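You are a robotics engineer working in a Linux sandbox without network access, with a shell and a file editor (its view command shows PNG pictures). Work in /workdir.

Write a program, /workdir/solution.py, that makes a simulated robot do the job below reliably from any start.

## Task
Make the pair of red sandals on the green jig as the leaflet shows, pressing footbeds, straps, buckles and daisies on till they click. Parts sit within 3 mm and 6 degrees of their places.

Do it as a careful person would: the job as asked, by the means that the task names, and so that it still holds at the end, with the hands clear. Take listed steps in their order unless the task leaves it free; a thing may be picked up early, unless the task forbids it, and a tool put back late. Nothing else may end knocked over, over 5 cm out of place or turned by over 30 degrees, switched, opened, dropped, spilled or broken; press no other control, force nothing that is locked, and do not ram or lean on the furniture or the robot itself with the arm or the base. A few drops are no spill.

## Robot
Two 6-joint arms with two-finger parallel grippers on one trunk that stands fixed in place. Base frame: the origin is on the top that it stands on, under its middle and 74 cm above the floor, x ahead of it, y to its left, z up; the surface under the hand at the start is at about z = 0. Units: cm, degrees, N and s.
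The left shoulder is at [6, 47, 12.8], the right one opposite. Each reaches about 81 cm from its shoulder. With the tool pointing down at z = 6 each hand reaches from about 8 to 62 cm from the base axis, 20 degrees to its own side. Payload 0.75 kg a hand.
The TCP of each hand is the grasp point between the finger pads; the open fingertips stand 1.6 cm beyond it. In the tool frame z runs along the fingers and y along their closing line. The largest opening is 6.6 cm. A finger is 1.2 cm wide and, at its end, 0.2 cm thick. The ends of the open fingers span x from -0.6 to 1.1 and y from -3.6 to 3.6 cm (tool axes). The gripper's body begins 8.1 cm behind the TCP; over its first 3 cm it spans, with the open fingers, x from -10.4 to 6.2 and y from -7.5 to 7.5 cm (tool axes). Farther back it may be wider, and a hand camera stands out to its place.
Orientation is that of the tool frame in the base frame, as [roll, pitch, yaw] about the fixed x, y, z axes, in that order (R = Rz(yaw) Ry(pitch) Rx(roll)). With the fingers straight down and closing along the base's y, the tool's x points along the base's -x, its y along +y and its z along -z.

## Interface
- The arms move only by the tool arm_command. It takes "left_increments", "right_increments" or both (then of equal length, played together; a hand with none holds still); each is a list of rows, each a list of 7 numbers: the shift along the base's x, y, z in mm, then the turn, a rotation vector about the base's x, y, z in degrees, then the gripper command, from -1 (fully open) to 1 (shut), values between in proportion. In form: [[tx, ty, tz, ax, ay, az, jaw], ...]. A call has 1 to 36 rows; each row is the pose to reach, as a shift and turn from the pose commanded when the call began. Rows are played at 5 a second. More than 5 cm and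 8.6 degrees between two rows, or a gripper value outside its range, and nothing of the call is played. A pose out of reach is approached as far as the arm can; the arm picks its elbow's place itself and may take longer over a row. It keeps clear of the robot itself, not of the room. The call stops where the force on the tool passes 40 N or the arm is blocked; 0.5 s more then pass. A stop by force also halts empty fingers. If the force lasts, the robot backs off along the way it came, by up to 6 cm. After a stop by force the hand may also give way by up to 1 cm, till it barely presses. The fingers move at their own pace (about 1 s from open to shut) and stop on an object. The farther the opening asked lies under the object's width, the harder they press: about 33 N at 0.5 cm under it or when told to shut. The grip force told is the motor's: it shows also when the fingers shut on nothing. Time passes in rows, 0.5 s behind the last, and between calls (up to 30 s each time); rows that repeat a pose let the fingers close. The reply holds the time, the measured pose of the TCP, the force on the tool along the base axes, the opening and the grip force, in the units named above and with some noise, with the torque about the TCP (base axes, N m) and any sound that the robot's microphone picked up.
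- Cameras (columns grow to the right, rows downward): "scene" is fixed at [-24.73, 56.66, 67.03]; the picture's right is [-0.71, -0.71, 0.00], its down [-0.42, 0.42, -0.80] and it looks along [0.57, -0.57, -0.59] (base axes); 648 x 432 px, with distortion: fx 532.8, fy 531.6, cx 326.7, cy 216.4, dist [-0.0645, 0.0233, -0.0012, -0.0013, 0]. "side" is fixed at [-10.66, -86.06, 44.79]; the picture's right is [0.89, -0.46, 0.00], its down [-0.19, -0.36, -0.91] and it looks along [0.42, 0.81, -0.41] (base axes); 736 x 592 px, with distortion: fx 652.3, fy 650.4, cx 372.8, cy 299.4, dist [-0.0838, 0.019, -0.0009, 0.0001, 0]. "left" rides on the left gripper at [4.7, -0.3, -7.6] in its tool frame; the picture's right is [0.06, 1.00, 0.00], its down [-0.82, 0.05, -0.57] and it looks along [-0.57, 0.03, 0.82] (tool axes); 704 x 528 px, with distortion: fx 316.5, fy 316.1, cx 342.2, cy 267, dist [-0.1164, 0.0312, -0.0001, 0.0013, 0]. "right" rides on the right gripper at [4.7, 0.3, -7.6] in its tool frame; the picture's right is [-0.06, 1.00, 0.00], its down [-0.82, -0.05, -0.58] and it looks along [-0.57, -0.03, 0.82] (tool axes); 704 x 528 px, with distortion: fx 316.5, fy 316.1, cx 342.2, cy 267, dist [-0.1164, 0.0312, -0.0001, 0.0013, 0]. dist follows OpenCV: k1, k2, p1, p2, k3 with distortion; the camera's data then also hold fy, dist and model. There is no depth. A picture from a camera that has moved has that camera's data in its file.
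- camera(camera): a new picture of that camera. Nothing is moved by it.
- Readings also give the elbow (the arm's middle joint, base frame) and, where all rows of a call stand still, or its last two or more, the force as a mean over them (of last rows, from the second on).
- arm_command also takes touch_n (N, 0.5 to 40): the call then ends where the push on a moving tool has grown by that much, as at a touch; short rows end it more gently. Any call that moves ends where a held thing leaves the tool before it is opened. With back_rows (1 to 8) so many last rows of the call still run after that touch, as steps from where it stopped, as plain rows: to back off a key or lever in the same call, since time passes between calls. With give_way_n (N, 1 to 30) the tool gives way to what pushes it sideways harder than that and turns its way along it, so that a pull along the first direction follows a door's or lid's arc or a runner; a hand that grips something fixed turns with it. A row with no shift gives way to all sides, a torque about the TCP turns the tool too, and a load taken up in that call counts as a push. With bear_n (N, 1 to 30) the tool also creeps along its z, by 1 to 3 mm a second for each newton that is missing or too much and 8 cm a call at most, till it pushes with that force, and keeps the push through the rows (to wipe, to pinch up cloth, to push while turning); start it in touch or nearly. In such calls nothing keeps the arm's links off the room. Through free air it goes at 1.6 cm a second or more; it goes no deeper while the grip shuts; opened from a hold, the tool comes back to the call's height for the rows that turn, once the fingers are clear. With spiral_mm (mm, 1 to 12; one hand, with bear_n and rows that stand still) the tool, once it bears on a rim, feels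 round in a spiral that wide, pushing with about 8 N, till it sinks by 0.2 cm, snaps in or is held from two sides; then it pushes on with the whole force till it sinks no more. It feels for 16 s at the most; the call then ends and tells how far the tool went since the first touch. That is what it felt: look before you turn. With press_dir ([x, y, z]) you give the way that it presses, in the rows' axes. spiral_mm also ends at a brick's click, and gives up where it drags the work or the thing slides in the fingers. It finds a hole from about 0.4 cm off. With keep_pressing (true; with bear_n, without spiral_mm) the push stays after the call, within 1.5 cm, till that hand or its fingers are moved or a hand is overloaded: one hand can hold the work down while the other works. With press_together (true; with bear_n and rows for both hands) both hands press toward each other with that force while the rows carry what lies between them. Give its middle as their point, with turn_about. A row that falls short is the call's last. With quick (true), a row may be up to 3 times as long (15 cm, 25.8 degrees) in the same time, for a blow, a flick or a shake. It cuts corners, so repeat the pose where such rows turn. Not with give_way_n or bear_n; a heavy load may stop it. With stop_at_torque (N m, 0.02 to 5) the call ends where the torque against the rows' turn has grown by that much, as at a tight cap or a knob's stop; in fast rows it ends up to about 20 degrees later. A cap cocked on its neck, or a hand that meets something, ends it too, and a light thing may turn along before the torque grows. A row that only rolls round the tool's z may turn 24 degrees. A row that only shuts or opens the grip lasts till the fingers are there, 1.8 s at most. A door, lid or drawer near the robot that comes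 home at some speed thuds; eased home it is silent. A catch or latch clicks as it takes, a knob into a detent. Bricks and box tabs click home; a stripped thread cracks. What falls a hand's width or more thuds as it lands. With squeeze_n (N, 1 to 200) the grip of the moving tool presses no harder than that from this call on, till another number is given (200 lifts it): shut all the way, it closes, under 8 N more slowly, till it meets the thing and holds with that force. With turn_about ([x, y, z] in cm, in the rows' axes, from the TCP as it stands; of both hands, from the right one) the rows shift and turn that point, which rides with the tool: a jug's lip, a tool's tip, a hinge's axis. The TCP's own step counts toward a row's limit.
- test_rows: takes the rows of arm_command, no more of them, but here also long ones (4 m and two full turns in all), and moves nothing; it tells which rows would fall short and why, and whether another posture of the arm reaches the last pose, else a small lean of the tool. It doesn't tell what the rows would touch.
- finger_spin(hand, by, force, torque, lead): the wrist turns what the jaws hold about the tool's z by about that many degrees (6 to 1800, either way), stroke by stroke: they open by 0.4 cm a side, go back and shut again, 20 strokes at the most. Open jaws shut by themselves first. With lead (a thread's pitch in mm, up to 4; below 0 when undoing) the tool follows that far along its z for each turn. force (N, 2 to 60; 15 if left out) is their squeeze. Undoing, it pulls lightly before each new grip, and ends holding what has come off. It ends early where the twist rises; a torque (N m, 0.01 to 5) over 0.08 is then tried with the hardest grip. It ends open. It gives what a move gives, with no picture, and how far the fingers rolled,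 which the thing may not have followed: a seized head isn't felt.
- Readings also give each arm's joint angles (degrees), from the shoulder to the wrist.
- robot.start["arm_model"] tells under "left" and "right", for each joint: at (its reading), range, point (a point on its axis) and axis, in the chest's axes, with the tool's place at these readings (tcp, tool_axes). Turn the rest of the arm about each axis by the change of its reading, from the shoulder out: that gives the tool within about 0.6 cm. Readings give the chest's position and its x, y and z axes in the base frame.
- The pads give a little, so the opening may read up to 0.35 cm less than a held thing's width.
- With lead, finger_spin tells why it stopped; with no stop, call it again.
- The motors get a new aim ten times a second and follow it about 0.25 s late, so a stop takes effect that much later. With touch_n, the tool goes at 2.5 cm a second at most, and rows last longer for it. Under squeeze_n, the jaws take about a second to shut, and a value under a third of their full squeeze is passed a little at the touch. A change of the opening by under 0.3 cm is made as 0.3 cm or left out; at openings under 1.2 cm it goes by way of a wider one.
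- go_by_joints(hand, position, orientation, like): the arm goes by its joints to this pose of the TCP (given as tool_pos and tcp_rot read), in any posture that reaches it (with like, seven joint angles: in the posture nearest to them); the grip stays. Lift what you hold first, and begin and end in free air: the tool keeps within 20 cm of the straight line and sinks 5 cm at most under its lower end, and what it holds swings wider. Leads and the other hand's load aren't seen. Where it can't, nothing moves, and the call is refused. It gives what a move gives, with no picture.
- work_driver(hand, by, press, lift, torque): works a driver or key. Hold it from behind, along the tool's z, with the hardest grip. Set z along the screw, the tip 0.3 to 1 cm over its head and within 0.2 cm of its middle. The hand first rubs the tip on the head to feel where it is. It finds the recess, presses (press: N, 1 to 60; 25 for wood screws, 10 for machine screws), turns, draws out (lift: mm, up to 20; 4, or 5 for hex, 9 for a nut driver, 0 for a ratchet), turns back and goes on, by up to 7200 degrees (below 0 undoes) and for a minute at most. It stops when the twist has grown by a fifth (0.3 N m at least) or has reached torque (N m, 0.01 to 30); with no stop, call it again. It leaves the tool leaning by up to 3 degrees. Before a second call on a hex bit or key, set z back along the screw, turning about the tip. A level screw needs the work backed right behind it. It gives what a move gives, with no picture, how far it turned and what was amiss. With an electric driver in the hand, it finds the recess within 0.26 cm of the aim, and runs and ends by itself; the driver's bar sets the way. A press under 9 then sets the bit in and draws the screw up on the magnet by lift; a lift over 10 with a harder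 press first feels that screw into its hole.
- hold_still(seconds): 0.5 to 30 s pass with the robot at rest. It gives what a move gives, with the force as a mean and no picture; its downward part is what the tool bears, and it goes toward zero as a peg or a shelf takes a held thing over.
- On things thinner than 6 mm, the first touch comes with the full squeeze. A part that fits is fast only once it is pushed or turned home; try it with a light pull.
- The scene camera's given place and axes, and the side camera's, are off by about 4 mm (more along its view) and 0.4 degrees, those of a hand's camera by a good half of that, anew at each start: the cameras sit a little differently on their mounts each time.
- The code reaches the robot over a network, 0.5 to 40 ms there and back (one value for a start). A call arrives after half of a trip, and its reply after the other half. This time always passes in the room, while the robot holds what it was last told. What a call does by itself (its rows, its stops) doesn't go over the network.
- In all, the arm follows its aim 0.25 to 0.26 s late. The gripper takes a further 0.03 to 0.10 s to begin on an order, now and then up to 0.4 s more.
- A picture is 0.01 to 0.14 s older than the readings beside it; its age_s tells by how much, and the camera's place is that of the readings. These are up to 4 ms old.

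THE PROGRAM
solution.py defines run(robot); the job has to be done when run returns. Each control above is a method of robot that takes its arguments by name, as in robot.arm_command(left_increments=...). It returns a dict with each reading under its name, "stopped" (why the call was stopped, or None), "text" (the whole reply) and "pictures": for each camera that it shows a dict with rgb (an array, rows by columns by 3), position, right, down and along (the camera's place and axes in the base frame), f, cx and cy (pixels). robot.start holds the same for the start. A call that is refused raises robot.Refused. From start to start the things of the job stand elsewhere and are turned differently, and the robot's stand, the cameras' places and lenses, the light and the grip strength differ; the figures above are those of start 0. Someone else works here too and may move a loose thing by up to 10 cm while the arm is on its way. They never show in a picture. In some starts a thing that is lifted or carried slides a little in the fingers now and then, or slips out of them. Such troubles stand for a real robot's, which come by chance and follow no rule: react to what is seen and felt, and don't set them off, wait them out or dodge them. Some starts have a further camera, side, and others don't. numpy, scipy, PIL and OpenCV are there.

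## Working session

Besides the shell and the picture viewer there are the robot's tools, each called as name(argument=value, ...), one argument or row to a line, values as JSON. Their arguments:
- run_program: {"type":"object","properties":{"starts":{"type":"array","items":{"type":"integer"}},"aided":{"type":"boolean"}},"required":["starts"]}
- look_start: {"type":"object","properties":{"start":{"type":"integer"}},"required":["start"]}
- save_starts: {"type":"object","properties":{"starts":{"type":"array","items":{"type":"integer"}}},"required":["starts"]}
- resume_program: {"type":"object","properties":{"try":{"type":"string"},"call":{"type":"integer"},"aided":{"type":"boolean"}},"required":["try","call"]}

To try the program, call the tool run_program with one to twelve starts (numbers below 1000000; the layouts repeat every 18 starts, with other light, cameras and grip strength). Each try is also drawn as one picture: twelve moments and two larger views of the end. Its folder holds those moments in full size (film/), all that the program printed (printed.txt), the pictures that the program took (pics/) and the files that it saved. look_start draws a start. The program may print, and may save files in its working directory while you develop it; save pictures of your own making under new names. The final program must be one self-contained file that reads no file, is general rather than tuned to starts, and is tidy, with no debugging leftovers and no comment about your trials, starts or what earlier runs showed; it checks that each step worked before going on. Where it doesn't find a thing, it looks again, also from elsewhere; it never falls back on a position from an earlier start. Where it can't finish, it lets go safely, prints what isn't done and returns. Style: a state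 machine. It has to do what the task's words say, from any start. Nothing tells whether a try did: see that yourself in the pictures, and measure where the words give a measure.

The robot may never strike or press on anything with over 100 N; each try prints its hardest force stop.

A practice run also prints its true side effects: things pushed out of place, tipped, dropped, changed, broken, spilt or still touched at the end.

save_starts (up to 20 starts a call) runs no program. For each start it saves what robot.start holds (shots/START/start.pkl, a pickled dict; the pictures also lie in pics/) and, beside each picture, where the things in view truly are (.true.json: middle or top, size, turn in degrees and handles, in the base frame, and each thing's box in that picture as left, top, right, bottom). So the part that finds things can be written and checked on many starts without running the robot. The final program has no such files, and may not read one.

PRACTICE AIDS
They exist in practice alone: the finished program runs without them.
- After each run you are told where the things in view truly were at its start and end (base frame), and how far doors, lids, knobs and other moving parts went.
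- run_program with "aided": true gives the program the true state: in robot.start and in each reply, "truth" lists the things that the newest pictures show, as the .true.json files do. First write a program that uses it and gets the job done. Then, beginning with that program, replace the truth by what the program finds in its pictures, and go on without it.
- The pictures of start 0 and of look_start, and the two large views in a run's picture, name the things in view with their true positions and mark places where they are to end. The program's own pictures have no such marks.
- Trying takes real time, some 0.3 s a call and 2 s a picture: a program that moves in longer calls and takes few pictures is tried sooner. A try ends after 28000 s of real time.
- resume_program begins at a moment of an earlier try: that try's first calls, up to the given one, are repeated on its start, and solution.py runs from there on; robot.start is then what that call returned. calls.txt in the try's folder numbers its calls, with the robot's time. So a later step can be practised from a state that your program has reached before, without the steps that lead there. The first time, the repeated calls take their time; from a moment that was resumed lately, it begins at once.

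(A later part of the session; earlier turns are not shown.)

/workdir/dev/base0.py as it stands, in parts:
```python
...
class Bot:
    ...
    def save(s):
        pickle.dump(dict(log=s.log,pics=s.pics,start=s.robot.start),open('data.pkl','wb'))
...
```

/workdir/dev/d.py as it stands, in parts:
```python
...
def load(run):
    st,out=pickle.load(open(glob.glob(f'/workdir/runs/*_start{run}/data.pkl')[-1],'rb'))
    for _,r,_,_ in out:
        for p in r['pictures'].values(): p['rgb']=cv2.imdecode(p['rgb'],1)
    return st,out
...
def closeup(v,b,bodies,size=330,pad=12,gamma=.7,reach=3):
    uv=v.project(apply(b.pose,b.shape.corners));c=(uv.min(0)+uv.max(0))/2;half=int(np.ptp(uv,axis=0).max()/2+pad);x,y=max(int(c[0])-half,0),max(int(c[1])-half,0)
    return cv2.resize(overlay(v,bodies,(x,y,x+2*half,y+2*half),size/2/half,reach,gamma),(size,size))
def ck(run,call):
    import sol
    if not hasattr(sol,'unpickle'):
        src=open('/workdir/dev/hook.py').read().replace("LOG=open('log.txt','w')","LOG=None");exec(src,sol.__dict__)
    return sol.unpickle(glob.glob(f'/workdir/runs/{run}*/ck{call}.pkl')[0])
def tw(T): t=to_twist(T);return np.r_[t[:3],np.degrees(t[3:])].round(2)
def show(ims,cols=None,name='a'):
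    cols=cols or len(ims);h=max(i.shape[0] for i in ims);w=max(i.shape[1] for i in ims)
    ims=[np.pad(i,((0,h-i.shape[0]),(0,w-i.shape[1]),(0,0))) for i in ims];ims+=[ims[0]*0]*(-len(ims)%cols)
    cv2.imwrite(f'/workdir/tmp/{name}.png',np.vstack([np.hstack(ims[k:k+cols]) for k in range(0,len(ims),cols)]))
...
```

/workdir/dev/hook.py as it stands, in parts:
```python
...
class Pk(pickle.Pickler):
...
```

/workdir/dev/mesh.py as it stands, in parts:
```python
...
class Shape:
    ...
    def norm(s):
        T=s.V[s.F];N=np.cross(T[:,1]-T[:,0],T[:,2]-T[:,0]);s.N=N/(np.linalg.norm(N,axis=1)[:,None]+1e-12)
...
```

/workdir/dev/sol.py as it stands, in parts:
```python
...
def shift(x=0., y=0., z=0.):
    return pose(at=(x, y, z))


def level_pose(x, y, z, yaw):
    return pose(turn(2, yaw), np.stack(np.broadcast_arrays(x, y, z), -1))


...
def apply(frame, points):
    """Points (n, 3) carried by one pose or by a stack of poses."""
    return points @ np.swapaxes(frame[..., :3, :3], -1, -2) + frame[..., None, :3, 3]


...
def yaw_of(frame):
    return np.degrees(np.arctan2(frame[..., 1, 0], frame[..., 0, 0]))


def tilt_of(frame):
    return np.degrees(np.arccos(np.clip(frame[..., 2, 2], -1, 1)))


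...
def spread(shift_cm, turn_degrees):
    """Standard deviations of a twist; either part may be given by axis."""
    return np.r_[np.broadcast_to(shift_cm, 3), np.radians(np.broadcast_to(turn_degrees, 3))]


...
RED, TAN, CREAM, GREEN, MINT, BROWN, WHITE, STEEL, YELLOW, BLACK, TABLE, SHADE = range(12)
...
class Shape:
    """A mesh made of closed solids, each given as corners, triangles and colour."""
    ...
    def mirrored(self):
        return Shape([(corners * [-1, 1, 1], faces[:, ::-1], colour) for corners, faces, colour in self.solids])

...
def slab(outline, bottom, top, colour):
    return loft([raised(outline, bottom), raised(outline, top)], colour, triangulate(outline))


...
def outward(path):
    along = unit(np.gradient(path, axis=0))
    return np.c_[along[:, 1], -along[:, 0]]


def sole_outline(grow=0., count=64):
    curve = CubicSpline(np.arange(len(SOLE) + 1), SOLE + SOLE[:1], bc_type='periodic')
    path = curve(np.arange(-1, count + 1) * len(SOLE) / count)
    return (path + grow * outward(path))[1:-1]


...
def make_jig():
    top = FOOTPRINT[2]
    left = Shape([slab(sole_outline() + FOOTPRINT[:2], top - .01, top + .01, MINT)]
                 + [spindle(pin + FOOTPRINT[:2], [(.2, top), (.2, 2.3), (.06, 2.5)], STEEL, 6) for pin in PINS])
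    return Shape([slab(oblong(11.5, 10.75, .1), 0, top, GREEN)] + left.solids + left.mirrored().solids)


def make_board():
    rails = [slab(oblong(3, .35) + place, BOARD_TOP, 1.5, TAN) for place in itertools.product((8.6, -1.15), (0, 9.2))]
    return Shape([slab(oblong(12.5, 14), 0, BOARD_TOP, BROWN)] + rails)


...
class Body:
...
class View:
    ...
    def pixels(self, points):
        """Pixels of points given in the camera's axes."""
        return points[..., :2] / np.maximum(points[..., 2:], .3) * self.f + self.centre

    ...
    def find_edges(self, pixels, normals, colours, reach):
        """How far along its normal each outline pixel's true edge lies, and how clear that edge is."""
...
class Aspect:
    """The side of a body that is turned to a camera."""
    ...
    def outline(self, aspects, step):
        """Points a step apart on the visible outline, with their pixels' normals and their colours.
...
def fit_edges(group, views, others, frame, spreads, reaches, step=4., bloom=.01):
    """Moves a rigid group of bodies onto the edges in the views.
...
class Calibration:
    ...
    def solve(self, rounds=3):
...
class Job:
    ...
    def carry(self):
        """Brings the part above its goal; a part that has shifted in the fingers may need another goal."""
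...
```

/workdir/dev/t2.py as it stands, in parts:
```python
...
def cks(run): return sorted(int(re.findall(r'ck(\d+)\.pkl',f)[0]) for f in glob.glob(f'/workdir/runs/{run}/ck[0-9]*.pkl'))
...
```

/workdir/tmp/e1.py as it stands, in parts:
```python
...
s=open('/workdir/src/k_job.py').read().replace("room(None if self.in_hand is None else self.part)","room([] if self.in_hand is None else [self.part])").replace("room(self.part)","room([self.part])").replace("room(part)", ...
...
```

```bash
cd /workdir; ls runs/028_start210/*.pkl runs/028_start205/*.pkl runs/028_start204/*.pkl | tr '\n' ' '; cat dev/t2.py; cat dev/hook.py; cat dev/patch1.py; cat go.py; cat lg.sh; cat dev/sum.py
```

```text
runs/028_start204/ck100.pkl runs/028_start204/ck103.pkl runs/028_start204/ck115.pkl runs/028_start204/ck122.pkl runs/028_start204/ck130.pkl runs/028_start204/ck144.pkl runs/028_start204/ck147.pkl runs/028_start204/ck159.pkl runs/028_start204/ck165.pkl runs/028_start204/ck173.pkl runs/028_start204/ck193.pkl runs/028_start204/ck213.pkl runs/028_start204/ck220.pkl runs/028_start204/ck238.pkl runs/028_start204/ck244.pkl runs/028_start204/ck263.pkl runs/028_start204/ck269.pkl runs/028_start204/ck287.pkl runs/028_start204/ck295.pkl runs/028_start204/ck315.pkl runs/028_start204/ck322.pkl runs/028_start204/ck339.pkl runs/028_start204/ck347.pkl runs/028_start204/ck364.pkl runs/028_start204/ck371.pkl runs/028_start204/ck390.pkl runs/028_start204/ck398.pkl runs/028_start204/ck419.pkl runs/028_start204/ck426.pkl runs/028_start204/ck447.pkl runs/028_start204/ck467.pkl runs/028_start204/ck474.pkl runs/028_start204/ck493.pkl runs/028_start204/ck499.pkl runs/028_start204/ck516.pkl runs/028_start204/ck523.pkl runs/028_start204/ck539.pkl runs/028_start204/ck547.pkl runs/028_start204/ck564.pkl runs/028_start204/ck572.pkl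 runs/028_start204/ck78.pkl runs/028_start204/ck86.pkl runs/028_start204/ckfail187.pkl runs/028_start204/ckfail201.pkl runs/028_start204/ckfail232.pkl runs/028_start204/ckfail257.pkl runs/028_start204/ckfail281.pkl runs/028_start204/ckfail309.pkl runs/028_start204/ckfail333.pkl runs/028_start204/ckfail358.pkl runs/028_start204/ckfail384.pkl runs/028_start204/ckfail413.pkl runs/028_start204/ckfail441.pkl runs/028_start204/ckfail455.pkl runs/028_start204/ckfail487.pkl runs/028_start204/ckfail510.pkl runs/028_start204/ckfail533.pkl runs/028_start204/ckfail558.pkl runs/028_start204/ckfail582.pkl runs/028_start204/cksurvey.pkl runs/028_start205/ck102.pkl runs/028_start205/ck105.pkl runs/028_start205/ck114.pkl runs/028_start205/ck121.pkl runs/028_start205/ck129.pkl runs/028_start205/ck142.pkl runs/028_start205/ck145.pkl runs/028_start205/ck153.pkl runs/028_start205/ck159.pkl runs/028_start205/ck167.pkl runs/028_start205/ck181.pkl runs/028_start205/ck184.pkl runs/028_start205/ck208.pkl runs/028_start205/ck214.pkl runs/028_start205/ck222.pkl runs/028_start205/ck233.pkl runs/028_start205/ck242.pkl runs/028_start205/ck249.pkl runs/028_start205/ck271.pkl runs/028_start205/ck291.pkl runs/028_start205/ck300.pkl runs/028_start205/ck325.pkl runs/028_start205/ck333.pkl runs/028_start205/ck352.pkl runs/028_start205/ck365.pkl runs/028_start205/ck374.pkl runs/028_start205/ck393.pkl runs/028_start205/ck406.pkl runs/028_start205/ck414.pkl runs/028_start205/ck435.pkl runs/028_start205/ck443.pkl runs/028_start205/ck464.pkl runs/028_start205/ck465.pkl runs/028_start205/ck472.pkl runs/028_start205/ck490.pkl runs/028_start205/ck503.pkl runs/028_start205/ck511.pkl runs/028_start205/ck532.pkl runs/028_start205/ck540.pkl runs/028_start205/ck557.pkl runs/028_start205/ck566.pkl runs/028_start205/ck574.pkl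 runs/028_start205/ck584.pkl runs/028_start205/ck605.pkl runs/028_start205/ck613.pkl runs/028_start205/ck639.pkl runs/028_start205/ck647.pkl runs/028_start205/ck671.pkl runs/028_start205/ck679.pkl runs/028_start205/ck697.pkl runs/028_start205/ck78.pkl runs/028_start205/ck86.pkl runs/028_start205/ckfail236.pkl runs/028_start205/ckfail265.pkl runs/028_start205/ckfail279.pkl runs/028_start205/ckfail317.pkl runs/028_start205/ckfail357.pkl runs/028_start205/ckfail398.pkl runs/028_start205/ckfail429.pkl runs/028_start205/ckfail458.pkl runs/028_start205/ckfail495.pkl runs/028_start205/ckfail526.pkl runs/028_start205/ckfail560.pkl runs/028_start205/ckfail599.pkl runs/028_start205/ckfail631.pkl runs/028_start205/ckfail665.pkl runs/028_start205/ckfail702.pkl runs/028_start205/cksurvey.pkl runs/028_start210/ck101.pkl runs/028_start210/ck113.pkl runs/028_start210/ck121.pkl runs/028_start210/ck127.pkl runs/028_start210/ck140.pkl runs/028_start210/ck143.pkl runs/028_start210/ck151.pkl runs/028_start210/ck157.pkl runs/028_start210/ck165.pkl runs/028_start210/ck180.pkl runs/028_start210/ck183.pkl runs/028_start210/ck191.pkl runs/028_start210/ck197.pkl runs/028_start210/ck209.pkl runs/028_start210/ck218.pkl runs/028_start210/ck225.pkl runs/028_start210/ck231.pkl runs/028_start210/ck237.pkl runs/028_start210/ck242.pkl runs/028_start210/ck250.pkl runs/028_start210/ck272.pkl runs/028_start210/ck278.pkl runs/028_start210/ck290.pkl runs/028_start210/ck293.pkl runs/028_start210/ck301.pkl runs/028_start210/ck307.pkl runs/028_start210/ck324.pkl runs/028_start210/ck330.pkl runs/028_start210/ck352.pkl runs/028_start210/ck358.pkl runs/028_start210/ck375.pkl runs/028_start210/ck381.pkl runs/028_start210/ck397.pkl runs/028_start210/ck403.pkl runs/028_start210/ck420.pkl runs/028_start210/ck426.pkl runs/028_start210/ck451.pkl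 runs/028_start210/ck457.pkl runs/028_start210/ck471.pkl runs/028_start210/ck474.pkl runs/028_start210/ck482.pkl runs/028_start210/ck488.pkl runs/028_start210/ck505.pkl runs/028_start210/ck511.pkl runs/028_start210/ck533.pkl runs/028_start210/ck539.pkl runs/028_start210/ck561.pkl runs/028_start210/ck567.pkl runs/028_start210/ck78.pkl runs/028_start210/ck86.pkl runs/028_start210/ck96.pkl runs/028_start210/ckfail185.pkl runs/028_start210/ckfail212.pkl runs/028_start210/ckfail231.pkl runs/028_start210/ckfail241.pkl runs/028_start210/ckfail266.pkl runs/028_start210/ckfail295.pkl runs/028_start210/ckfail318.pkl runs/028_start210/ckfail345.pkl runs/028_start210/ckfail369.pkl runs/028_start210/ckfail391.pkl runs/028_start210/ckfail414.pkl runs/028_start210/ckfail444.pkl runs/028_start210/ckfail476.pkl runs/028_start210/ckfail499.pkl runs/028_start210/ckfail527.pkl runs/028_start210/ckfail554.pkl runs/028_start210/ckfail580.pkl runs/028_start210/cksurvey.pkl from d import *
import os,re
ims=[]
def cks(run): return sorted(int(re.findall(r'ck(\d+)\.pkl',f)[0]) for f in glob.glob(f'/workdir/runs/{run}/ck[0-9]*.pkl'))
def raw(v,b,size=330,pad=8,gamma=.8):
    uv=v.project(apply(b.pose,b.shape.corners));c=(uv.min(0)+uv.max(0))/2;half=int(np.ptp(uv,axis=0).max()/2+pad);x,y=max(int(c[0])-half,0),max(int(c[1])-half,0)
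    im=np.clip(v.image*v.gains,0,255)[y:y+2*half,x:x+2*half,::-1]
    return cv2.resize((255*(im/255)**gamma).astype(np.uint8),(size,size),interpolation=cv2.INTER_CUBIC)
if __name__=='__main__':
  for run in('023_start198','023_start202','023_start203'):
    n=0;m=0
    for c in cks(run):
        if c<620 or c>800: continue
        j=ck(run,c)
        if j.part.kind.name!='buckle': continue
        if j.in_hand is not None and n<2 and j.state.__name__ in('seat','set_down'):
            v=j.last_view;ims.append(raw(v,Body(j.part.shape,v.tool@j.in_hand)));n+=1
        if j.state.__name__=='plan' and m<2:
            ims.append(raw(j.views[m],j.part));m+=1
  show(ims[:12],4)
# development only: logging, checkpoints
import pickle,time,os,glob,re,json,resource
np.set_printoptions(precision=2,suppress=True,linewidth=200)
CFG=json.load(open('/workdir/dev/cfg.json'))
LOG=open('log.txt','w')
def log(*a): print(*a,file=LOG,flush=True)
def tw(T): t=to_twist(T);return np.r_[t[:3],np.degrees(t[3:])].round(2)
class Spy:
    def __init__(s,r,n=0): s.r=r;s.start=r.start;s.Refused=r.Refused;s.n=n;s.truth={};s.t=0;s.seen=[];s.fails=0
    def __getattr__(s,k):
        if k in('r','__getstate__','__setstate__'): raise AttributeError(k)
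        f=getattr(s.r,k)
        def g(**kw):
            r=f(**kw);s.n+=1;s.t=r.get('t',s.t)
            if r.get('truth') and k=='camera': s.seen=r['truth']
            if k in('arm_command','hold_still'):
                if r['stopped'] or r.get('heard','snap')!='snap': log('   >>',s.n,(r['stopped'] or '')[:130],r.get('heard',''))
            if k=='test_rows' and 'fall short' in r['text']:
                s.fails+=1
                if s.fails in CFG.get('fails',[]): log('   test',r['text'][:330].replace('\n',' / '))
            return r
        return g
def unpack(v):
    if 'png' in v: v['image']=cv2.imdecode(v.pop('png'),1);v['free']=cv2.imdecode(v['free'],0)
    return v
def vstate(s):
    if not hasattr(s,'_png'): s._png=cv2.imencode('.jpg',s.image,[cv2.IMWRITE_JPEG_QUALITY,98,cv2.IMWRITE_JPEG_SAMPLING_FACTOR,cv2.IMWRITE_JPEG_SAMPLING_FACTOR_444])[1]
    d={k:v for k,v in s.__dict__.items() if k not in('image','_png')};d['png']=s._png;d['free']=cv2.imencode('.png',s.free)[1];return d
View.__getstate__=vstate;View.__setstate__=lambda s,d:s.__dict__.update(unpack(d))
class Pk(pickle.Pickler):
    def persistent_id(s,o):
        if isinstance(o,Spy): return 'robot'
        if isinstance(o,Kind): return 'kind:'+o.name
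        if isinstance(o,type) and o.__name__ in globals() and globals()[o.__name__] is o and o.__module__ not in('builtins','numpy'): return 'cls:'+o.__name__
def unpickle(path,robot=None):
    class Up(pickle.Unpickler):
        def persistent_load(s,i):
            return robot if i=='robot' else globals()[i[4:]] if i[:4]=='cls:' else [k for k in KINDS if k.name==i[5:]][0]
    j=Up(open(path,'rb')).load()
    for p in j.bench.parts:
        q=Part(p.kind,p.side);p.shape,p.seat=q.shape,q.seat
    return j
def truth_of(spy,part):
    c=[t for t in spy.seen if part.kind.name in t['name'] and 'centre' in t]
    if not c or part.pose is None: return ''
    t=min(c,key=lambda t:np.linalg.norm(part.middle-t['centre']));return f"true {t['centre']} y{t['yaw']} t{t['tilt']} me {part.middle} y{yaw_of(part.pose):.0f} t{tilt_of(part.pose):.0f}"
def wrap(cls,name,show):
    f=getattr(cls,name)
    def g(s,*a,**k):
        r=f(s,*a,**k);m=show(s,r,*a,**k)
        if m is not None: log('  ',name,m)
        return r
    setattr(cls,name,g)
def run(robot):
    spy=Spy(robot,CFG.get('call',0))
    job=unpickle(glob.glob(f"/workdir/runs/{CFG['from']}*/ck{CFG['call']}.pkl")[0],spy) if CFG.get('from') else Job(spy)
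    job.spy=spy;globals()['JOB']=job
    if CFG.get('patch'): exec(open(CFG['patch']).read(),globals())
    def traced(name):
        f=getattr(Job,name)
        def g(s):
            if name in CFG.get('ck',[]): Pk(open(f'ck{spy.n}.pkl','wb')).dump(s)
            if name=='examine' and CFG.get('until') and s.part.name==CFG['until']: return None
            if name in CFG['states']: log(f'[{spy.n}]',name,s.part.name if s.part else '')
            try: return f(s)
            except Exception as e:
                log(f'!! [{spy.n}] {name} {s.part and s.part.name}: {type(e).__name__} {str(e)[:100]}')
                if not os.path.exists(f'ck{spy.n}.pkl'): Pk(open(f'ckfail{spy.n}.pkl','wb')).dump(s)
                raise
        g.__name__=name;setattr(Job,name,g)
    for name in 'survey choose examine search_near search plan approach pick carry set_down seat press inspect recover lay_down finish give_up'.split(): traced(name)
    job.state=getattr(job,job.state.__name__)
    try: job.run()
    except BaseException:
        import traceback;log(traceback.format_exc()[-700:]);Pk(open('ckcrash.pkl','wb')).dump(job)
    log('end',spy.n,spy.t,'cpu',round(time.process_time()),'MB',resource.getrusage(0).ru_maxrss//1024,'missing',[p.name for p in job.bench.parts if p.on_jig is None])
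def fe(*a,f=fit_edges,**k):
    r=f(*a,**k);JOB.fits=(getattr(JOB,'fits',[])+[r])[-60:];JOB.nfit=getattr(JOB,'nfit',0)+1;return r
fit_edges=fe
def fih(b,part,shape,view,f=Bench.find_in_hand):
    n=getattr(JOB,'nfit',0);r=f(b,part,shape,view);n=JOB.nfit-n;JOB.last_view=view
    JOB.load=f"{JOB.fits[-n].share:.2f}"+(f"/{max(x.share for x in JOB.fits[-n:]):.2f}" if n>1 else '')
    if r is None: log('   not in hand',JOB.load)
    return r
Bench.find_in_hand=fih
def rf(b,part,views,*a,f=Bench.refine,**k):
    p=part.pose;r=f(b,part,views,*a,**k);JOB.refined=(getattr(JOB,'refined',[])+[(r.share,r.count,tw(invert(p)@part.pose))])[-4:];return r
Bench.refine=rf
wrap(Job,'measure_load',lambda s,r:f"{s.load} {tw(s.in_hand@s.step.grasp.tool)} o{s.hand.opening}")
def lk(s,r):
    s.recent=(getattr(s,'recent',[])+[r])[-3:]
    known=s.__dict__.setdefault('known',{})
    for t in s.spy.seen:
        c=t.get('centre') or t.get('top')
        if c is None: continue
        old=known.setdefault(t['name'],[])
        if not old or min(np.linalg.norm(np.subtract(o,c)) for o in old)>.45:
            if old and not(s.part and s.part.kind.name.split()[0] in t['name']) and (len(old)>1 or t['name'] not in('buckle','daisy button','heel strap')): log('   MOVED',s.spy.n,t['name'],old[-1],c)
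            old.append(c)
wrap(Job,'look',lk)
wrap(Job,'examine',lambda s,r:r and f"{fit_edges([s.part],s.views,s.bench.bodies,s.part.pose,spread(.01,.01),(2,),bloom=.5).share:.2f} f{filling(s.part,s.views,s.bench.bodies):.2f} "+truth_of(s.spy,s.part))
wrap(Job,'inspect',lambda s,r:r and f"{s.refined[-1][0]:.2f} {s.refined[-1][2]} sandal {tw(shift(*-FOOTPRINT*(s.part.side,1,1))@s.bench.sandal(s.part.side)[0].on_jig)[[0,1,5]]} "+truth_of(s.spy,s.part))
wrap(Job,'choose_step',lambda s,r,p:r and f"{s.step.hand.name} w{s.step.grasp.width} tilt {180-tilt_of(s.part.pose@s.step.grasp.tool):.0f}>{180-tilt_of(s.step.goal@s.step.grasp.tool):.0f} {s.step.seats or s.step.goal[:3,3]}")
def push(h,contact,force,f=Hand.push):
    if force<=PRESSES[0]: h.trace=[(h.tool-contact)[:3,3].round(2)]
    f(h,contact,force);h.trace.append(f"{force:.0f}:{h.force[2]:.0f}/{(h.tool-contact)[2,3]:.2f}")
    if force==2: log('   push',*h.trace)
Hand.push=push
def pus(s,contact,high,f=Job.press_until_snap):
    f(s,contact,high);h=s.hand;log('   push',*h.trace,(h.tool-contact)[:2,3].round(2),'SNAP' if h.snapped else '-')
Job.press_until_snap=pus
wrap(Job,'holds_fast',lambda s,r:r or None)
def sweep(s,hand,take,f=Job.sweep):
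    def t():
        v=take();s.__dict__.setdefault('truths',{}).update({(x['name'],str(x.get('centre'))):x for x in s.spy.seen});return v
    r=f(s,hand,t)
    if s.part is None: s.__dict__.setdefault('sweeps',{})[hand.name]=r
    return r
Job.sweep=sweep
def sv(s,r):
    Pk(open('cksurvey.pkl','wb')).dump(s);del s.sweeps
    return 'missing '+str([p.name for p in s.bench.parts if p.pose is None])
wrap(Job,'survey',sv)
# dev: go.py key=value ... ; builds solution.py with the hook and dry-runs it up to the first robot call
import sys,json,os,subprocess,runpy,pickle,ast
cfg=json.load(open('/workdir/dev/cfg.json'))
for k in('from','call','until'): cfg.pop(k,None)
for a in sys.argv[1:]:
    k,v=a.split('=',1)
    try: cfg[k]=v if k=='from' else ast.literal_eval(v)
    except Exception: cfg[k]=v
json.dump(cfg,open('/workdir/dev/cfg.json','w'))
subprocess.run([sys.executable,'build.py','dev/hook.py'],cwd='/workdir')
os.chdir('/workdir/tmp')
class R:
    start=pickle.load(open('/workdir/shots/0/start.pkl','rb'));Refused=KeyError
    def __getattr__(s,k):
        def f(**kw): print('dry run ok:',k);sys.stdout.flush();os._exit(0)
        return f
runpy.run_path('/workdir/solution.py')['run'](R());print(open('log.txt').read())
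#!/bin/bash
# dev: lg.sh [run] : compact log
d=$(ls -d /workdir/runs/$1*/ | tail -1); grep -v "${2:-settle\|measure_sandal}" $d/log.txt | cut -c1-230 | sed 's/measure_in_hand/inh/; s/  */ /g; s/\[ /[/g; s/\b0\././g'
import re,sys,glob
for d in sorted(glob.glob(f'/workdir/runs/{sys.argv[1]}*/')):
    L=open(d+'log.txt').read().split('\n');print('==',d.split('/')[-2],[l for l in L if l.startswith('end')]);part=None;last=None;tries={}
    for l in L:
        m=re.match(r'\[\d+\] examine (.*)',l)
        if m: part=m[1]
        if l.startswith('   push') and 'outsole' not in part and 'footbed' not in part: tries[part]=tries.get(part,0)+1
        if re.match(r'!!|\s+(>>|MOVED|not in hand|survey missing \[.+\])|Traceback',l):
            k=re.sub(r'\d+','',l)
            if k!=last: print('  ',l.strip()[:150])
            last=k
    t={k:v for k,v in tries.items() if v>1}
    if t: print('   tries',t)
```

```bash
cd /workdir; cat src/d_kinematics.py; df -h . | tail -1
```

```text
# ---------------------------------------------------------------- kinematics

UPPER_ARM, FOREARM, WRIST_TO_TCP = np.array([5.955, 0, 30]), 30., 20.
JOINT_LOW = np.array([-170, -95, 27, -150, 14, -171])
JOINT_HIGH = np.array([170, 67, 165, 150, 123, 171])
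STIFFNESS = np.radians([43, 265, 227, 10, 37, 10.4]) * 100  # N cm per degree


def chain(joints):
    """Tool pose from the shoulder, with a point on each joint's axis and that axis."""
    joints = np.asarray(joints, float)
    rotation, place = np.eye(3), np.zeros(joints.shape[:-1] + (3,))
    links = {1: UPPER_ARM, 2: np.array([0, 0, FOREARM]), 5: np.array([0, 0, WRIST_TO_TCP])}
    points, axes = [], []
    for k, axis in enumerate((2, 1, 1, 2, 1, 2)):
        rotation = rotation @ turn(axis, joints[..., k])
        points.append(place)
        axes.append(rotation[..., axis])
        if k in links:
            place = place + rotation @ links[k]
    return pose(rotation, place), np.stack(points, -2), np.stack(axes, -2)


def solve_chain(tool):
    """Elbow-up joint angles for tool poses given from the shoulder; NaN out of reach."""
    wrist = tool[..., :3, 3] - WRIST_TO_TCP * tool[..., :3, 2]
    upper, crook = np.linalg.norm(UPPER_ARM), np.arctan2(UPPER_ARM[0], UPPER_ARM[2])
    cosine = ((wrist ** 2).sum(-1) - upper ** 2 - FOREARM ** 2) / (2 * upper * FOREARM)
    bend = np.arccos(np.where(np.abs(cosine) <= 1, cosine, np.nan))
    waist = np.arctan2(wrist[..., 1], wrist[..., 0])
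    lean = (np.arctan2(np.hypot(wrist[..., 0], wrist[..., 1]), wrist[..., 2])
            - np.arctan2(FOREARM * np.sin(bend), upper + FOREARM * np.cos(bend)))
    forearm = turn(2, np.degrees(waist)) @ turn(1, np.degrees(lean + bend))
    rest = np.swapaxes(forearm, -1, -2) @ tool[..., :3, :3]
    return np.degrees(np.stack([
        waist, lean - crook, bend + crook, np.arctan2(rest[..., 1, 2], rest[..., 0, 2]),
        np.arccos(np.clip(rest[..., 2, 2], -1, 1)), np.arctan2(rest[..., 2, 1], -rest[..., 2, 0])], -1))


def within_limits(joints, margin=0.):
    return ((joints > JOINT_LOW + margin) & (joints < JOINT_HIGH - margin)).all(-1)


def sag_and_friction(joints):
    """How far each joint hangs under its aim, and half the width of its dead band."""
    tool, points, axes = chain(joints)
    levers = np.stack([points[2] - points[1], points[3] - points[2], 20 * tool[:3, 2], 20 * tool[:3, 0]])
    moments = axes @ np.cross(levers, [0, 0, -1 / 30]).T
    weights = np.array([[0, 0, 0, 0], [.7, .6, 0, 0], [0, .44, .23, -.16],
                        [0, 0, .8, 0], [0, 0, .3, 0], [0, 0, 0, 0]])
    sag = (moments * weights).sum(1)
    return sag, np.array([.145, .152 + .649 * abs(sag[1]), .39, .2, .23, .16])


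class Linkage:
    """Maps an arm's joint readings to the true poses of its camera and fingers."""

    PRIOR = np.r_[np.radians([1.5, 1.5, 1.5, 3, 3, 3]), spread(.8, 1.), spread(.12, .25)]

    def __init__(self, shoulder, mount):
        self.shoulder, self.mount = shoulder, mount
        self.errors = np.zeros(18)  # joint offsets, twist of the base, twist of the hand

    def ends(self):
        """What comes before the first joint and after the last one."""
        return (self.shoulder @ from_twist(self.errors[6:12]),
                self.mount @ from_twist(self.errors[12:]) @ invert(self.mount))

    def tool(self, joints):
        base, hand = self.ends()
        return base @ chain(joints + np.degrees(self.errors[:6]))[0] @ hand

    def camera(self, joints):
        return self.tool(joints) @ self.mount

    def joints(self, tool):
        base, hand = self.ends()
        return solve_chain(invert(base) @ tool @ invert(hand)) - np.degrees(self.errors[:6])

    def slopes(self, joints):
        """Twist of the camera, in its own axes, for each of the errors: (n, 6, 18)."""
        base, _ = self.ends()
        _, points, axes = chain(joints + np.degrees(self.errors[:6]))
        camera = self.camera(joints)
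        count = len(camera)
        points = np.concatenate([apply(base, points), np.tile(base[:3, 3], (count, 6, 1))], 1)
        axes = np.concatenate([axes @ base[:3, :3].T, np.tile(np.eye(6, 3, -3), (count, 1, 1))], 1)
        shifts = np.cross(axes, camera[:, None, :3, 3] - points)
        shifts[:, 6:9] = np.eye(3)
        rows = np.concatenate([shifts @ camera[:, :3, :3], axes @ camera[:, :3, :3]], 2)
        return np.swapaxes(np.concatenate([rows, np.tile(np.eye(6), (count, 1, 1))], 1), 1, 2)


class Calibration:
    """Finds the errors of both arms and the places of the flat landmarks together."""

    FLEX = spread(.04, .07)

    def __init__(self):
        self.sightings = []

    def add(self, view, body, seen_at, information):
        """The picture shows the body at seen_at (camera axes), as sure as information says."""
        flexed = information - information @ np.linalg.solve(information + np.diag(self.FLEX ** -2), information)
        self.sightings.append((view.linkage, body, view.joints, seen_at, flexed))

    def forget(self, body):
        """The body was moved: its sightings so far go to a stand-in."""
        stand_in = copy.copy(body)
        self.sightings = [(s[0], stand_in if s[1] is body else s[1], *s[2:]) for s in self.sightings]

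    def solve(self, rounds=3):
        linkages = list(dict.fromkeys(s[0] for s in self.sightings))
        bodies = list(dict.fromkeys(s[1] for s in self.sightings))
        first = 18 * len(linkages)
        for _ in range(rounds if self.sightings else 0):
            weights = np.r_[np.tile(Linkage.PRIOR ** -2, len(linkages)), np.tile([.1, .1, 10], len(bodies))]
            normal = np.diag(weights)
            pull = -weights * np.r_[np.concatenate([k.errors for k in linkages]), np.zeros(3 * len(bodies))]
            for (i, linkage), (j, body) in itertools.product(enumerate(linkages), enumerate(bodies)):
                group = [s[2:] for s in self.sightings if s[0] is linkage and s[1] is body]
                if not group:
                    continue
                joints, seen_at, information = map(np.array, zip(*group))
                camera = linkage.camera(joints)
                miss = to_twist(invert(camera) @ body.pose @ invert(seen_at))
                to_camera = np.swapaxes(camera[:, :3, :3], 1, 2)
                of_body = np.zeros((len(group), 6, 3))
                of_body[:, :3, :2] = to_camera[:, :, :2]
                of_body[:, :3, 2:] = to_camera @ np.cross([0, 0, 1], camera[:, :3, 3] - body.pose[:3, 3])[..., None]
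                of_body[:, 3:, 2] = to_camera[:, :, 2]
                slopes = np.concatenate([linkage.slopes(joints), -of_body], 2)
                surprise = np.einsum('ni,nij,nj->n', miss, information, miss)
                information = information / (1 + surprise / max(25, 3 * np.median(surprise)))[:, None, None]
                columns = np.r_[18 * i + np.arange(18), first + 3 * j + np.arange(3)]
                normal[np.ix_(columns, columns)] += np.einsum('nik,nij,njl->kl', slopes, information, slopes,
                                                              optimize=True)
                pull[columns] += np.einsum('nik,nij,nj->k', slopes, information, miss, optimize=True)
            step = np.linalg.solve(normal, pull)
            for i, linkage in enumerate(linkages):
                linkage.errors = linkage.errors + step[18 * i:18 * i + 18]
            for body, (dx, dy, dyaw) in zip(bodies, step[first:].reshape(-1, 3)):
                body.pose = shift(dx, dy) @ body.pose @ pose(turn(2, np.degrees(dyaw)))
/dev/vda        252G   10G   72G  13% /
```

```bash
cd /workdir; cat > dev/t6.py <<'E'
from t2 import *
ims=[]
for run,c in(('028_start210',231),('028_start205',574),('028_start204','fail201')):
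    j=ck(run,c);p=j.part;b=j.bench
    print(run,c,p.name,j.state.__name__,None if p.pose is None else tw(p.pose),j.last_place)
    if p.pose is None: p.pose=ck(run,193).part.pose
    for v in j.views: ims.append(closeup(v,p,b.bodies,440,8,.8,4))
show(ims[::2]+ims[1::2],3)
E
cd dev && python t6.py
```

```text
028_start210 231 left footbed examine [ 10.93  19.42   0.02  -0.01  -0.13 173.33] [10.84 18.95  3.08]
028_start205 574 right footbed examine [ 12.89  -0.1    0.12  12.8   11.34 -87.3 ] [14.01  0.11  3.61]
028_start204 fail201 left footbed examine None [11.24 27.06  0.91]
```

View /workdir/tmp/a.png

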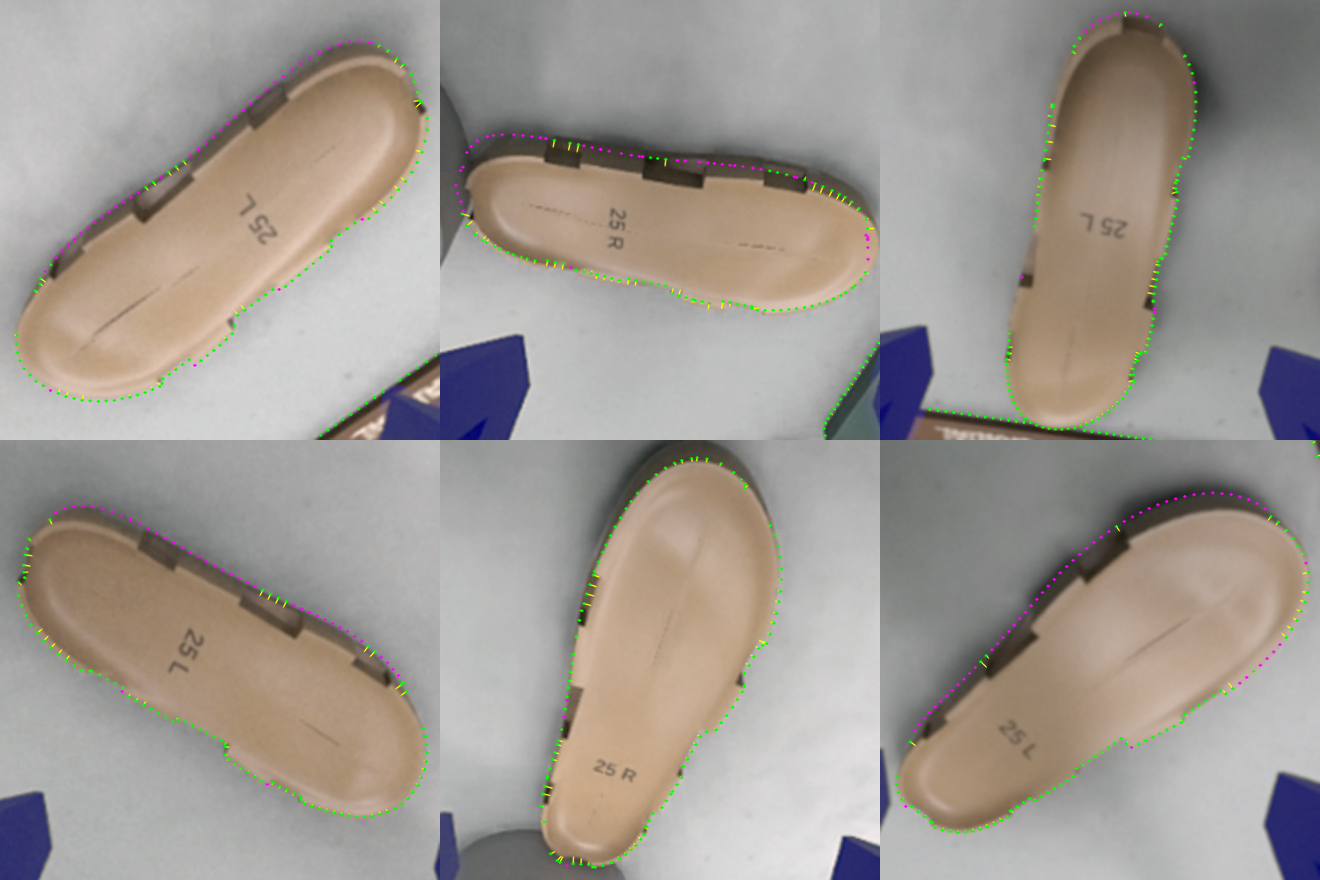

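```bash
cd /workdir; cat dev/cfg.json; cat dev/t7.py; cat tmp/ed.py; cat build.py; ls runs | tr '\n' ' '
```

```text
{"states": ["examine"], "ck": ["examine", "plan", "carry", "seat", "set_down", "inspect"], "patch": "/workdir/dev/patch1.py", "fails": [], "grid": [[0.2, 0], [0.27, 0], [0.34, 0], [0.41, 0], [0.48, 0], [0.55, 0], [0.62, 0], [0.7, 0], [0.38, 0.1], [0.38, 0.2], [0.38, 0.3], [0.38, -0.1], [0.38, -0.2], [0.38, -0.3]], "poses": [[-90, 15, 0], [-90, 45, 0], [-90, 90, 0]], "looks": [[90, 20], [90, 45], [90, 70]]}from t2 import *
import sol
def after_inspect(kinds):
    for run in sorted(os.listdir('/workdir/runs')):
        if run[:3] not in sys.argv[1].split(','): continue
        prev=None;n=0
        for c in cks(run):
            if c>int(sys.argv[3]): break
            j=ck(run,c)
            if prev and j.state.__name__=='examine':
                p=[p for p in j.bench.parts if p.name==prev][0];yield run,c,j,p;n+=1
                if n>2: break
            prev=j.part.name if j.state.__name__=='inspect' and j.part.kind.name in kinds else None
if __name__=='__main__':
  for run,c,j,p in after_inspect(sys.argv[2].split(',')):
    b=j.bench
    if p.kind is OUTSOLE: p.on_jig=None
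    seat=p.pose=b.seat_of(p);f=b.refine(p,j.recent[-2:])
    print(run[-3:],c,p.name[0],f'{f.share:.2f}',tw(invert(seat)@p.pose))
def sub(f,a,b):
    p=f'/workdir/src/{f}.py';s=open(p).read();assert s.count(a)==1,(f,s.count(a),a[:60]);open(p,'w').write(s.replace(a,b))
def cut(f,a,z,b):
    "replace from a up to (not including) z"
    p=f'/workdir/src/{f}.py';s=open(p).read();assert s.count(a)==1,(f,s.count(a),a[:60]);i=s.index(a);j=s.index(z,i+len(a)) if z else len(s)
    open(p,'w').write(s[:i]+b+s[j:])
import glob,sys
def text(extra=(),upto=None):
    files=sorted(glob.glob('/workdir/src/*.py'))
    return '\n\n\n'.join(open(f).read().strip('\n') for f in files+list(extra))+'\n'
if __name__=='__main__':
    open('/workdir/dev/sol.py','w').write(text())
    open('/workdir/solution.py','w').write(text(sys.argv[1:]))
019_start184 019_start185 019_start188 019_start190 023_start198 023_start199 023_start200 023_start201 023_start202 023_start203 024_start198 025_start204 025_start205 025_start206 025_start207 025_start208 025_start209 027_start210 027_start211 027_start212 027_start213 027_start214 027_start215 028_start204 028_start205 028_start206 028_start210 028_start213 028_start214 
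```

```bash
cd /workdir/dev; cat > fb.py <<'E'
from t2 import *
import sol
def data():
    out=[]
    for run in sorted(os.listdir('/workdir/runs')):
        if run[:3] not in('025','027','028'): continue
        prev=None
        for c in cks(run):
            if not 150<c<(330 if run not in('028_start204','028_start205','028_start210') else 420): continue
            j=ck(run,c);s=j.state.__name__
            if prev and s=='examine':
                p=[p for p in j.bench.parts if p.name==prev][0];out.append(('ins',run,c,j,p,j.recent[-2:]))
            prev=j.part.name if s=='inspect' and j.part.kind is FOOTBED else None
            if j.part.kind is FOOTBED and j.part.pose is not None:
                if s=='plan': out.append(('lie',run,c,j,j.part,j.views))
                if s in('seat',) and j.in_hand is not None: out.append(('held',run,c,j,j.part,[j.last_view]))
    return out
if __name__=='__main__':
    D=data();res=[]
    for tag,run,c,j,p,views in D:
        others=[(b.kind.name,b.side,b.pose) if isinstance(b,Part) else ('jig' if b is j.bench.jig else 'board',1 if b is j.bench.boards[1] else -1,b.pose) for b in j.bench.bodies if b is not p]
        for v in views: v.tool
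        res.append((tag,run,c,p.side,p.pose,views,others,j.hand.opening))
    sol.Pk(open('/workdir/tmp/fb.pkl','wb')).dump(res);print(collections.Counter(r[0] for r in res))
E
time python fb.py
```

```text
Counter({'lie': 57, 'held': 25, 'ins': 20})
real	0m22.088s
user	0m15.685s
sys	0m2.541s
```

```bash
cd /workdir/dev; cat > fb2.py <<'E'
from t2 import *
import sol
ck('028_start210',231)
class Up(pickle.Unpickler):
    def persistent_load(s,i): return None if i=='robot' else sol.__dict__[i[4:]] if i[:4]=='cls:' else [k for k in KINDS if k.name==i[5:]][0]
D=Up(open('/workdir/tmp/fb.pkl','rb')).load()
SH={('jig',-1):make_jig(),('board',1):make_board(),('board',-1):make_board().mirrored()}
for k in KINDS: SH[k.name,1]=k.shape;SH[k.name,-1]=k.shape.mirrored()
def bodies(o): return [Body(SH[n,s],p) for n,s,p in o]
old=FOOTBED.shape
notched=[s for s in old.solids if len(s[0])!=128][0][0];notched=notched[:len(notched)//2,:2]
def mk(outline,z):
    return Shape([slab(sole_outline(-.05),0,.85,SHADE),slab(outline,.85,z-.04,SHADE),slab(outline,z-.04,z,TAN)])
def fit(shape,rec,P=None,doubt=(.3,6),reach=(8,5,3,2),bloom=.5):
    tag,run,c,side,P0,views,others,o=rec;b=Body(shape if side>0 else shape.mirrored(),P0 if P is None else P)
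    f=fit_edges([b],views,bodies(others),shift(*b.middle),spread(*doubt),reach,4.,bloom);b.pose=f.carry@b.pose
    return b,f
if __name__=='__main__':
    z=np.full(len(notched),1.75);new=mk(notched,z)
    rows=[]
    for rec in D:
        if rec[0]=='held': continue
        b0,f0=fit(old,rec)
        # level pose
        P=b0.pose
        if rec[0]=='lie':
            if tilt_of(P)>3: continue
        b,f=fit(new,rec,level_pose(*P[:3,3],yaw_of(P)),((.2,.2,.05),(.1,.1,4)))
        print(rec[:3],f'{f0.share:.2f} {f.share:.2f}',tw(b0.pose)[2:5],tw(invert(b0.pose)@b.pose))
        for v in rec[5]:
            A=[Aspect(v,x) for x in [b]+bodies(rec[6])];pts,n,col=A[0].outline(A,3.)
            off,w=v.find_edges(v.pixels(pts),n,col,5)
            T=invert(b.pose)@v.pose;loc=apply(T,pts)*(rec[3],1,1)
            ways=(v.f/pts[:,2:]*np.c_[n,-(n*pts[:,:2]).sum(1)/pts[:,2]])@T[:3,:3].T*(rec[3],1,1)
            rows.append(np.c_[loc,ways,off,w])
    np.save('/workdir/tmp/fbrows.npy',np.vstack(rows))
E
time python fb2.py | awk 'NR%3==0'
cat > fb3.py <<'E'
from fb2 import *
R=np.load('/workdir/tmp/fbrows.npy');R=R[R[:,7]>.12]
k=np.linalg.norm(R[:,None,:2]-notched,axis=-1).argmin(1);N=outward(np.vstack([notched[-1:],notched,notched[:1]]))[1:-1]
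for i in range(len(notched)):
    r=R[k==i]
    if len(r)<20: print(i,notched[i],len(r));continue
    A=np.c_[r[:,3:5]@N[i],r[:,5]];x=np.zeros(2)
    for _ in range(8):
        w=r[:,7]/(1+((r[:,6]-A@x)/.7)**2);x=np.linalg.solve((A.T*w)@A+np.eye(2),A.T@(w*r[:,6]))
    print(i,notched[i],len(r),x,np.median(abs(r[:,6]-A@x)).round(2))
E
python fb3.py
```

```text
('lie', '025_start205', 226) 0.90 0.96 [ 1.43 -0.61 -0.51] [-0.01 -0.01  0.01  0.05  0.7  -0.07]
('lie', '025_start205', 299) 0.70 0.90 [-0.15 -0.71 -2.3 ] [ 0.01  0.01  0.01 -0.99  1.92  0.21]
('lie', '025_start207', 219) 0.92 0.95 [ 1.54 -0.86 -0.41] [-0.01 -0.01  0.    0.25  0.79 -0.09]
('ins', '025_start208', 214) 0.69 0.93 [2.8  0.79 0.89] [ 0.02 -0.01  0.    0.07 -1.04  0.01]
('lie', '025_start209', 244) 0.94 0.93 [1.49 0.28 0.61] [ 0.02 -0.01  0.    0.18 -0.53  0.07]
('lie', '027_start210', 165) 0.92 0.96 [1.5  0.17 0.58] [ 0.   -0.    0.02  0.2  -0.46  0.05]
('lie', '027_start210', 326) 0.59 0.88 [ 0.07  1.03 -3.25] [-0.09 -0.1  -0.05  2.09  0.91 -1.65]
('lie', '027_start211', 216) 0.89 0.95 [ 1.53 -0.99 -0.5 ] [-0.01 -0.01  0.01  0.26  0.94 -0.05]
('ins', '027_start212', 223) 0.83 0.91 [ 2.92 -0.36 -0.5 ] [-0.01 -0.01 -0.    0.34  0.47  0.08]
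('lie', '027_start213', 168) 0.88 0.97 [ 1.58 -0.17  0.38] [ 0.   -0.01  0.    0.28 -0.12  0.02]
('ins', '027_start213', 266) 0.79 0.96 [ 2.91 -0.88 -0.39] [-0.02 -0.   -0.02  0.29  0.79 -0.09]
('lie', '027_start214', 224) 0.93 0.97 [ 1.5  -0.75 -0.56] [-0.01  0.    0.01  0.09  0.82 -0.04]
('lie', '027_start215', 229) 0.91 0.97 [ 1.54 -0.53 -0.38] [-0.   -0.    0.02  0.07  0.57 -0.03]
('lie', '028_start204', 220) 0.71 0.92 [-0.01  0.33 -0.52] [-0.    0.02  0.02 -0.52  0.11 -0.07]
('lie', '028_start204', 295) 0.63 0.89 [-0.08  1.84  0.14] [ 0.02  0.03  0.03 -1.   -1.28  0.02]
('lie', '028_start204', 371) 0.72 0.79 [-0.21  0.44  0.4 ] [ 0.01  0.    0.01  0.   -0.53  0.01]
('ins', '028_start205', 214) 0.72 0.92 [2.82 1.13 1.  ] [ 0.02 -0.   -0.01 -0.06 -1.32  0.01]
('lie', '028_start205', 300) 0.61 0.88 [ 0.06 -0.44 -0.02] [-0.01  0.02 -0.04  0.24  0.3  -0.08]
('ins', '028_start206', 214) 0.70 0.94 [2.83 1.14 1.54] [ 0.03 -0.01 -0.03  0.26 -1.69  0.09]
('lie', '028_start210', 165) 0.92 0.96 [ 1.54 -0.02  0.53] [ 0.   -0.01  0.02  0.27 -0.31  0.05]
('lie', '028_start210', 237) 0.64 0.87 [-0.14  1.38  0.39] [-0.01  0.01  0.04 -0.35  0.89  0.24]
('lie', '028_start210', 381) 0.54 0.84 [0.05 2.97 3.4 ] [-0.03  0.11 -0.06 -2.24  1.88  1.04]
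('ins', '028_start213', 212) 0.79 0.93 [2.83 0.63 1.12] [ 0.02 -0.01 -0.03  0.3  -1.11  0.12]
0 [ 0.66 -7.97] 352 [-0.02 -0.07] 0.92
1 [ 0.69 -8.14] 165 [-0.04  0.02] 0.46
2 [ 1.22 -7.85] 307 [-0.02  0.01] 0.38
3 [ 1.66 -7.44] 379 [-0.03  0.01] 0.36
4 [ 1.97 -6.92] 416 [-0.03  0.01] 0.3
5 [ 2.17 -6.35] 389 [-0.01  0.01] 0.25
6 [ 2.28 -5.75] 404 [-0.01  0.01] 0.18
7 [ 2.34 -5.15] 258 [-0.02  0.01] 0.26
8 [ 2.16 -5.15] 444 [-0.    0.02] 0.28
9 [ 2.16 -3.88] 490 [-0.01  0.01] 0.27
10 [ 2.39 -3.88] 441 [-0.01 -0.02] 0.23
11 [ 2.4  -2.75] 755 [-0.01 -0.02] 0.24
12 [ 2.45 -1.63] 433 [-0.03 -0.02] 0.27
13 [ 2.23 -1.63] 793 [-0.01  0.01] 0.14
14 [2.23 0.64] 891 [-0.01 -0.04] 0.21
15 [2.77 0.64] 501 [-0.02 -0.01] 0.25
16 [2.93 1.71] 676 [-0.01 -0.02] 0.22
17 [3.05 2.79] 405 [-0.01 -0.02] 0.23
18 [2.84 2.79] 554 [-0.    0.01] 0.25
19 [2.84 4.47] 543 [-0.   -0.01] 0.22
20 [3.05 4.47] 226 [-0.01 -0.02] 0.28
21 [2.98 5.11] 384 [-0.01 -0.03] 0.21
22 [2.88 5.74] 378 [-0.02 -0.03] 0.23
23 [2.72 6.35] 368 [-0.02 -0.02] 0.28
24 [2.5  6.95] 360 [-0.01 -0.03] 0.28
25 [2.17 7.5 ] 369 [-0.01 -0.03] 0.34
26 [1.72 7.94] 348 [-0.03 -0.03] 0.35
27 [1.15 8.23] 357 [-0.03 -0.  ] 0.36
28 [0.52 8.32] 363 [-0.03  0.02] 0.33
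29 [-0.18  8.22] 396 [-0.02  0.01] 0.25
30 [-0.83  7.95] 398 [-0.02  0.01] 0.26
31 [-1.41  7.55] 408 [-0.03 -0.01] 0.31
32 [-1.9   7.05] 422 [-0.02 -0.  ] 0.26
33 [-2.3   6.46] 432 [-0.02  0.01] 0.25
34 [-2.61  5.83] 425 [-0.03  0.02] 0.22
35 [-2.83  5.16] 427 [-0.03  0.02] 0.2
36 [-2.99  4.47] 280 [-0.02  0.03] 0.26
37 [-2.77  4.47] 568 [-0.   -0.01] 0.18
38 [-2.77  2.79] 648 [-0.   -0.03] 0.2
39 [-3.12  2.79] 442 [-0.02  0.02] 0.22
40 [-3.06  1.71] 706 [-0.01  0.02] 0.17
41 [-2.93  0.64] 523 [-0.01  0.02] 0.22
42 [-2.44  0.64] 897 [ 0.   -0.06] 0.24
43 [-2.44 -1.63] 830 [-0.  0.] 0.18
44 [-2.66 -1.63] 431 [-0.02  0.01] 0.21
45 [-2.56 -2.75] 753 [-0.01  0.02] 0.17
46 [-2.49 -3.88] 449 [-0.02  0.02] 0.22
47 [-2.24 -3.88] 479 [-0.    0.03] 0.21
48 [-2.24 -5.15] 445 [0.01 0.04] 0.27
49 [-2.42 -5.15] 265 [-0.02  0.03] 0.24
50 [-2.36 -5.77] 408 [-0.01  0.02] 0.19
51 [-2.24 -6.38] 411 [-0.01  0.02] 0.24
52 [-2.04 -6.97] 396 [-0.03  0.01] 0.27
53 [-1.71 -7.5 ] 400 [-0.03 -0.01] 0.4
54 [-1.24 -7.91] 341 [-0.02 -0.01] 0.35
55 [-0.68 -8.17] 199 [-0.02 -0.03] 0.36
56 [-0.66 -7.97] 371 [-0.03 -0.04] 0.64
real	0m17.303s
user	0m29.048s
sys	0m2.159s
```

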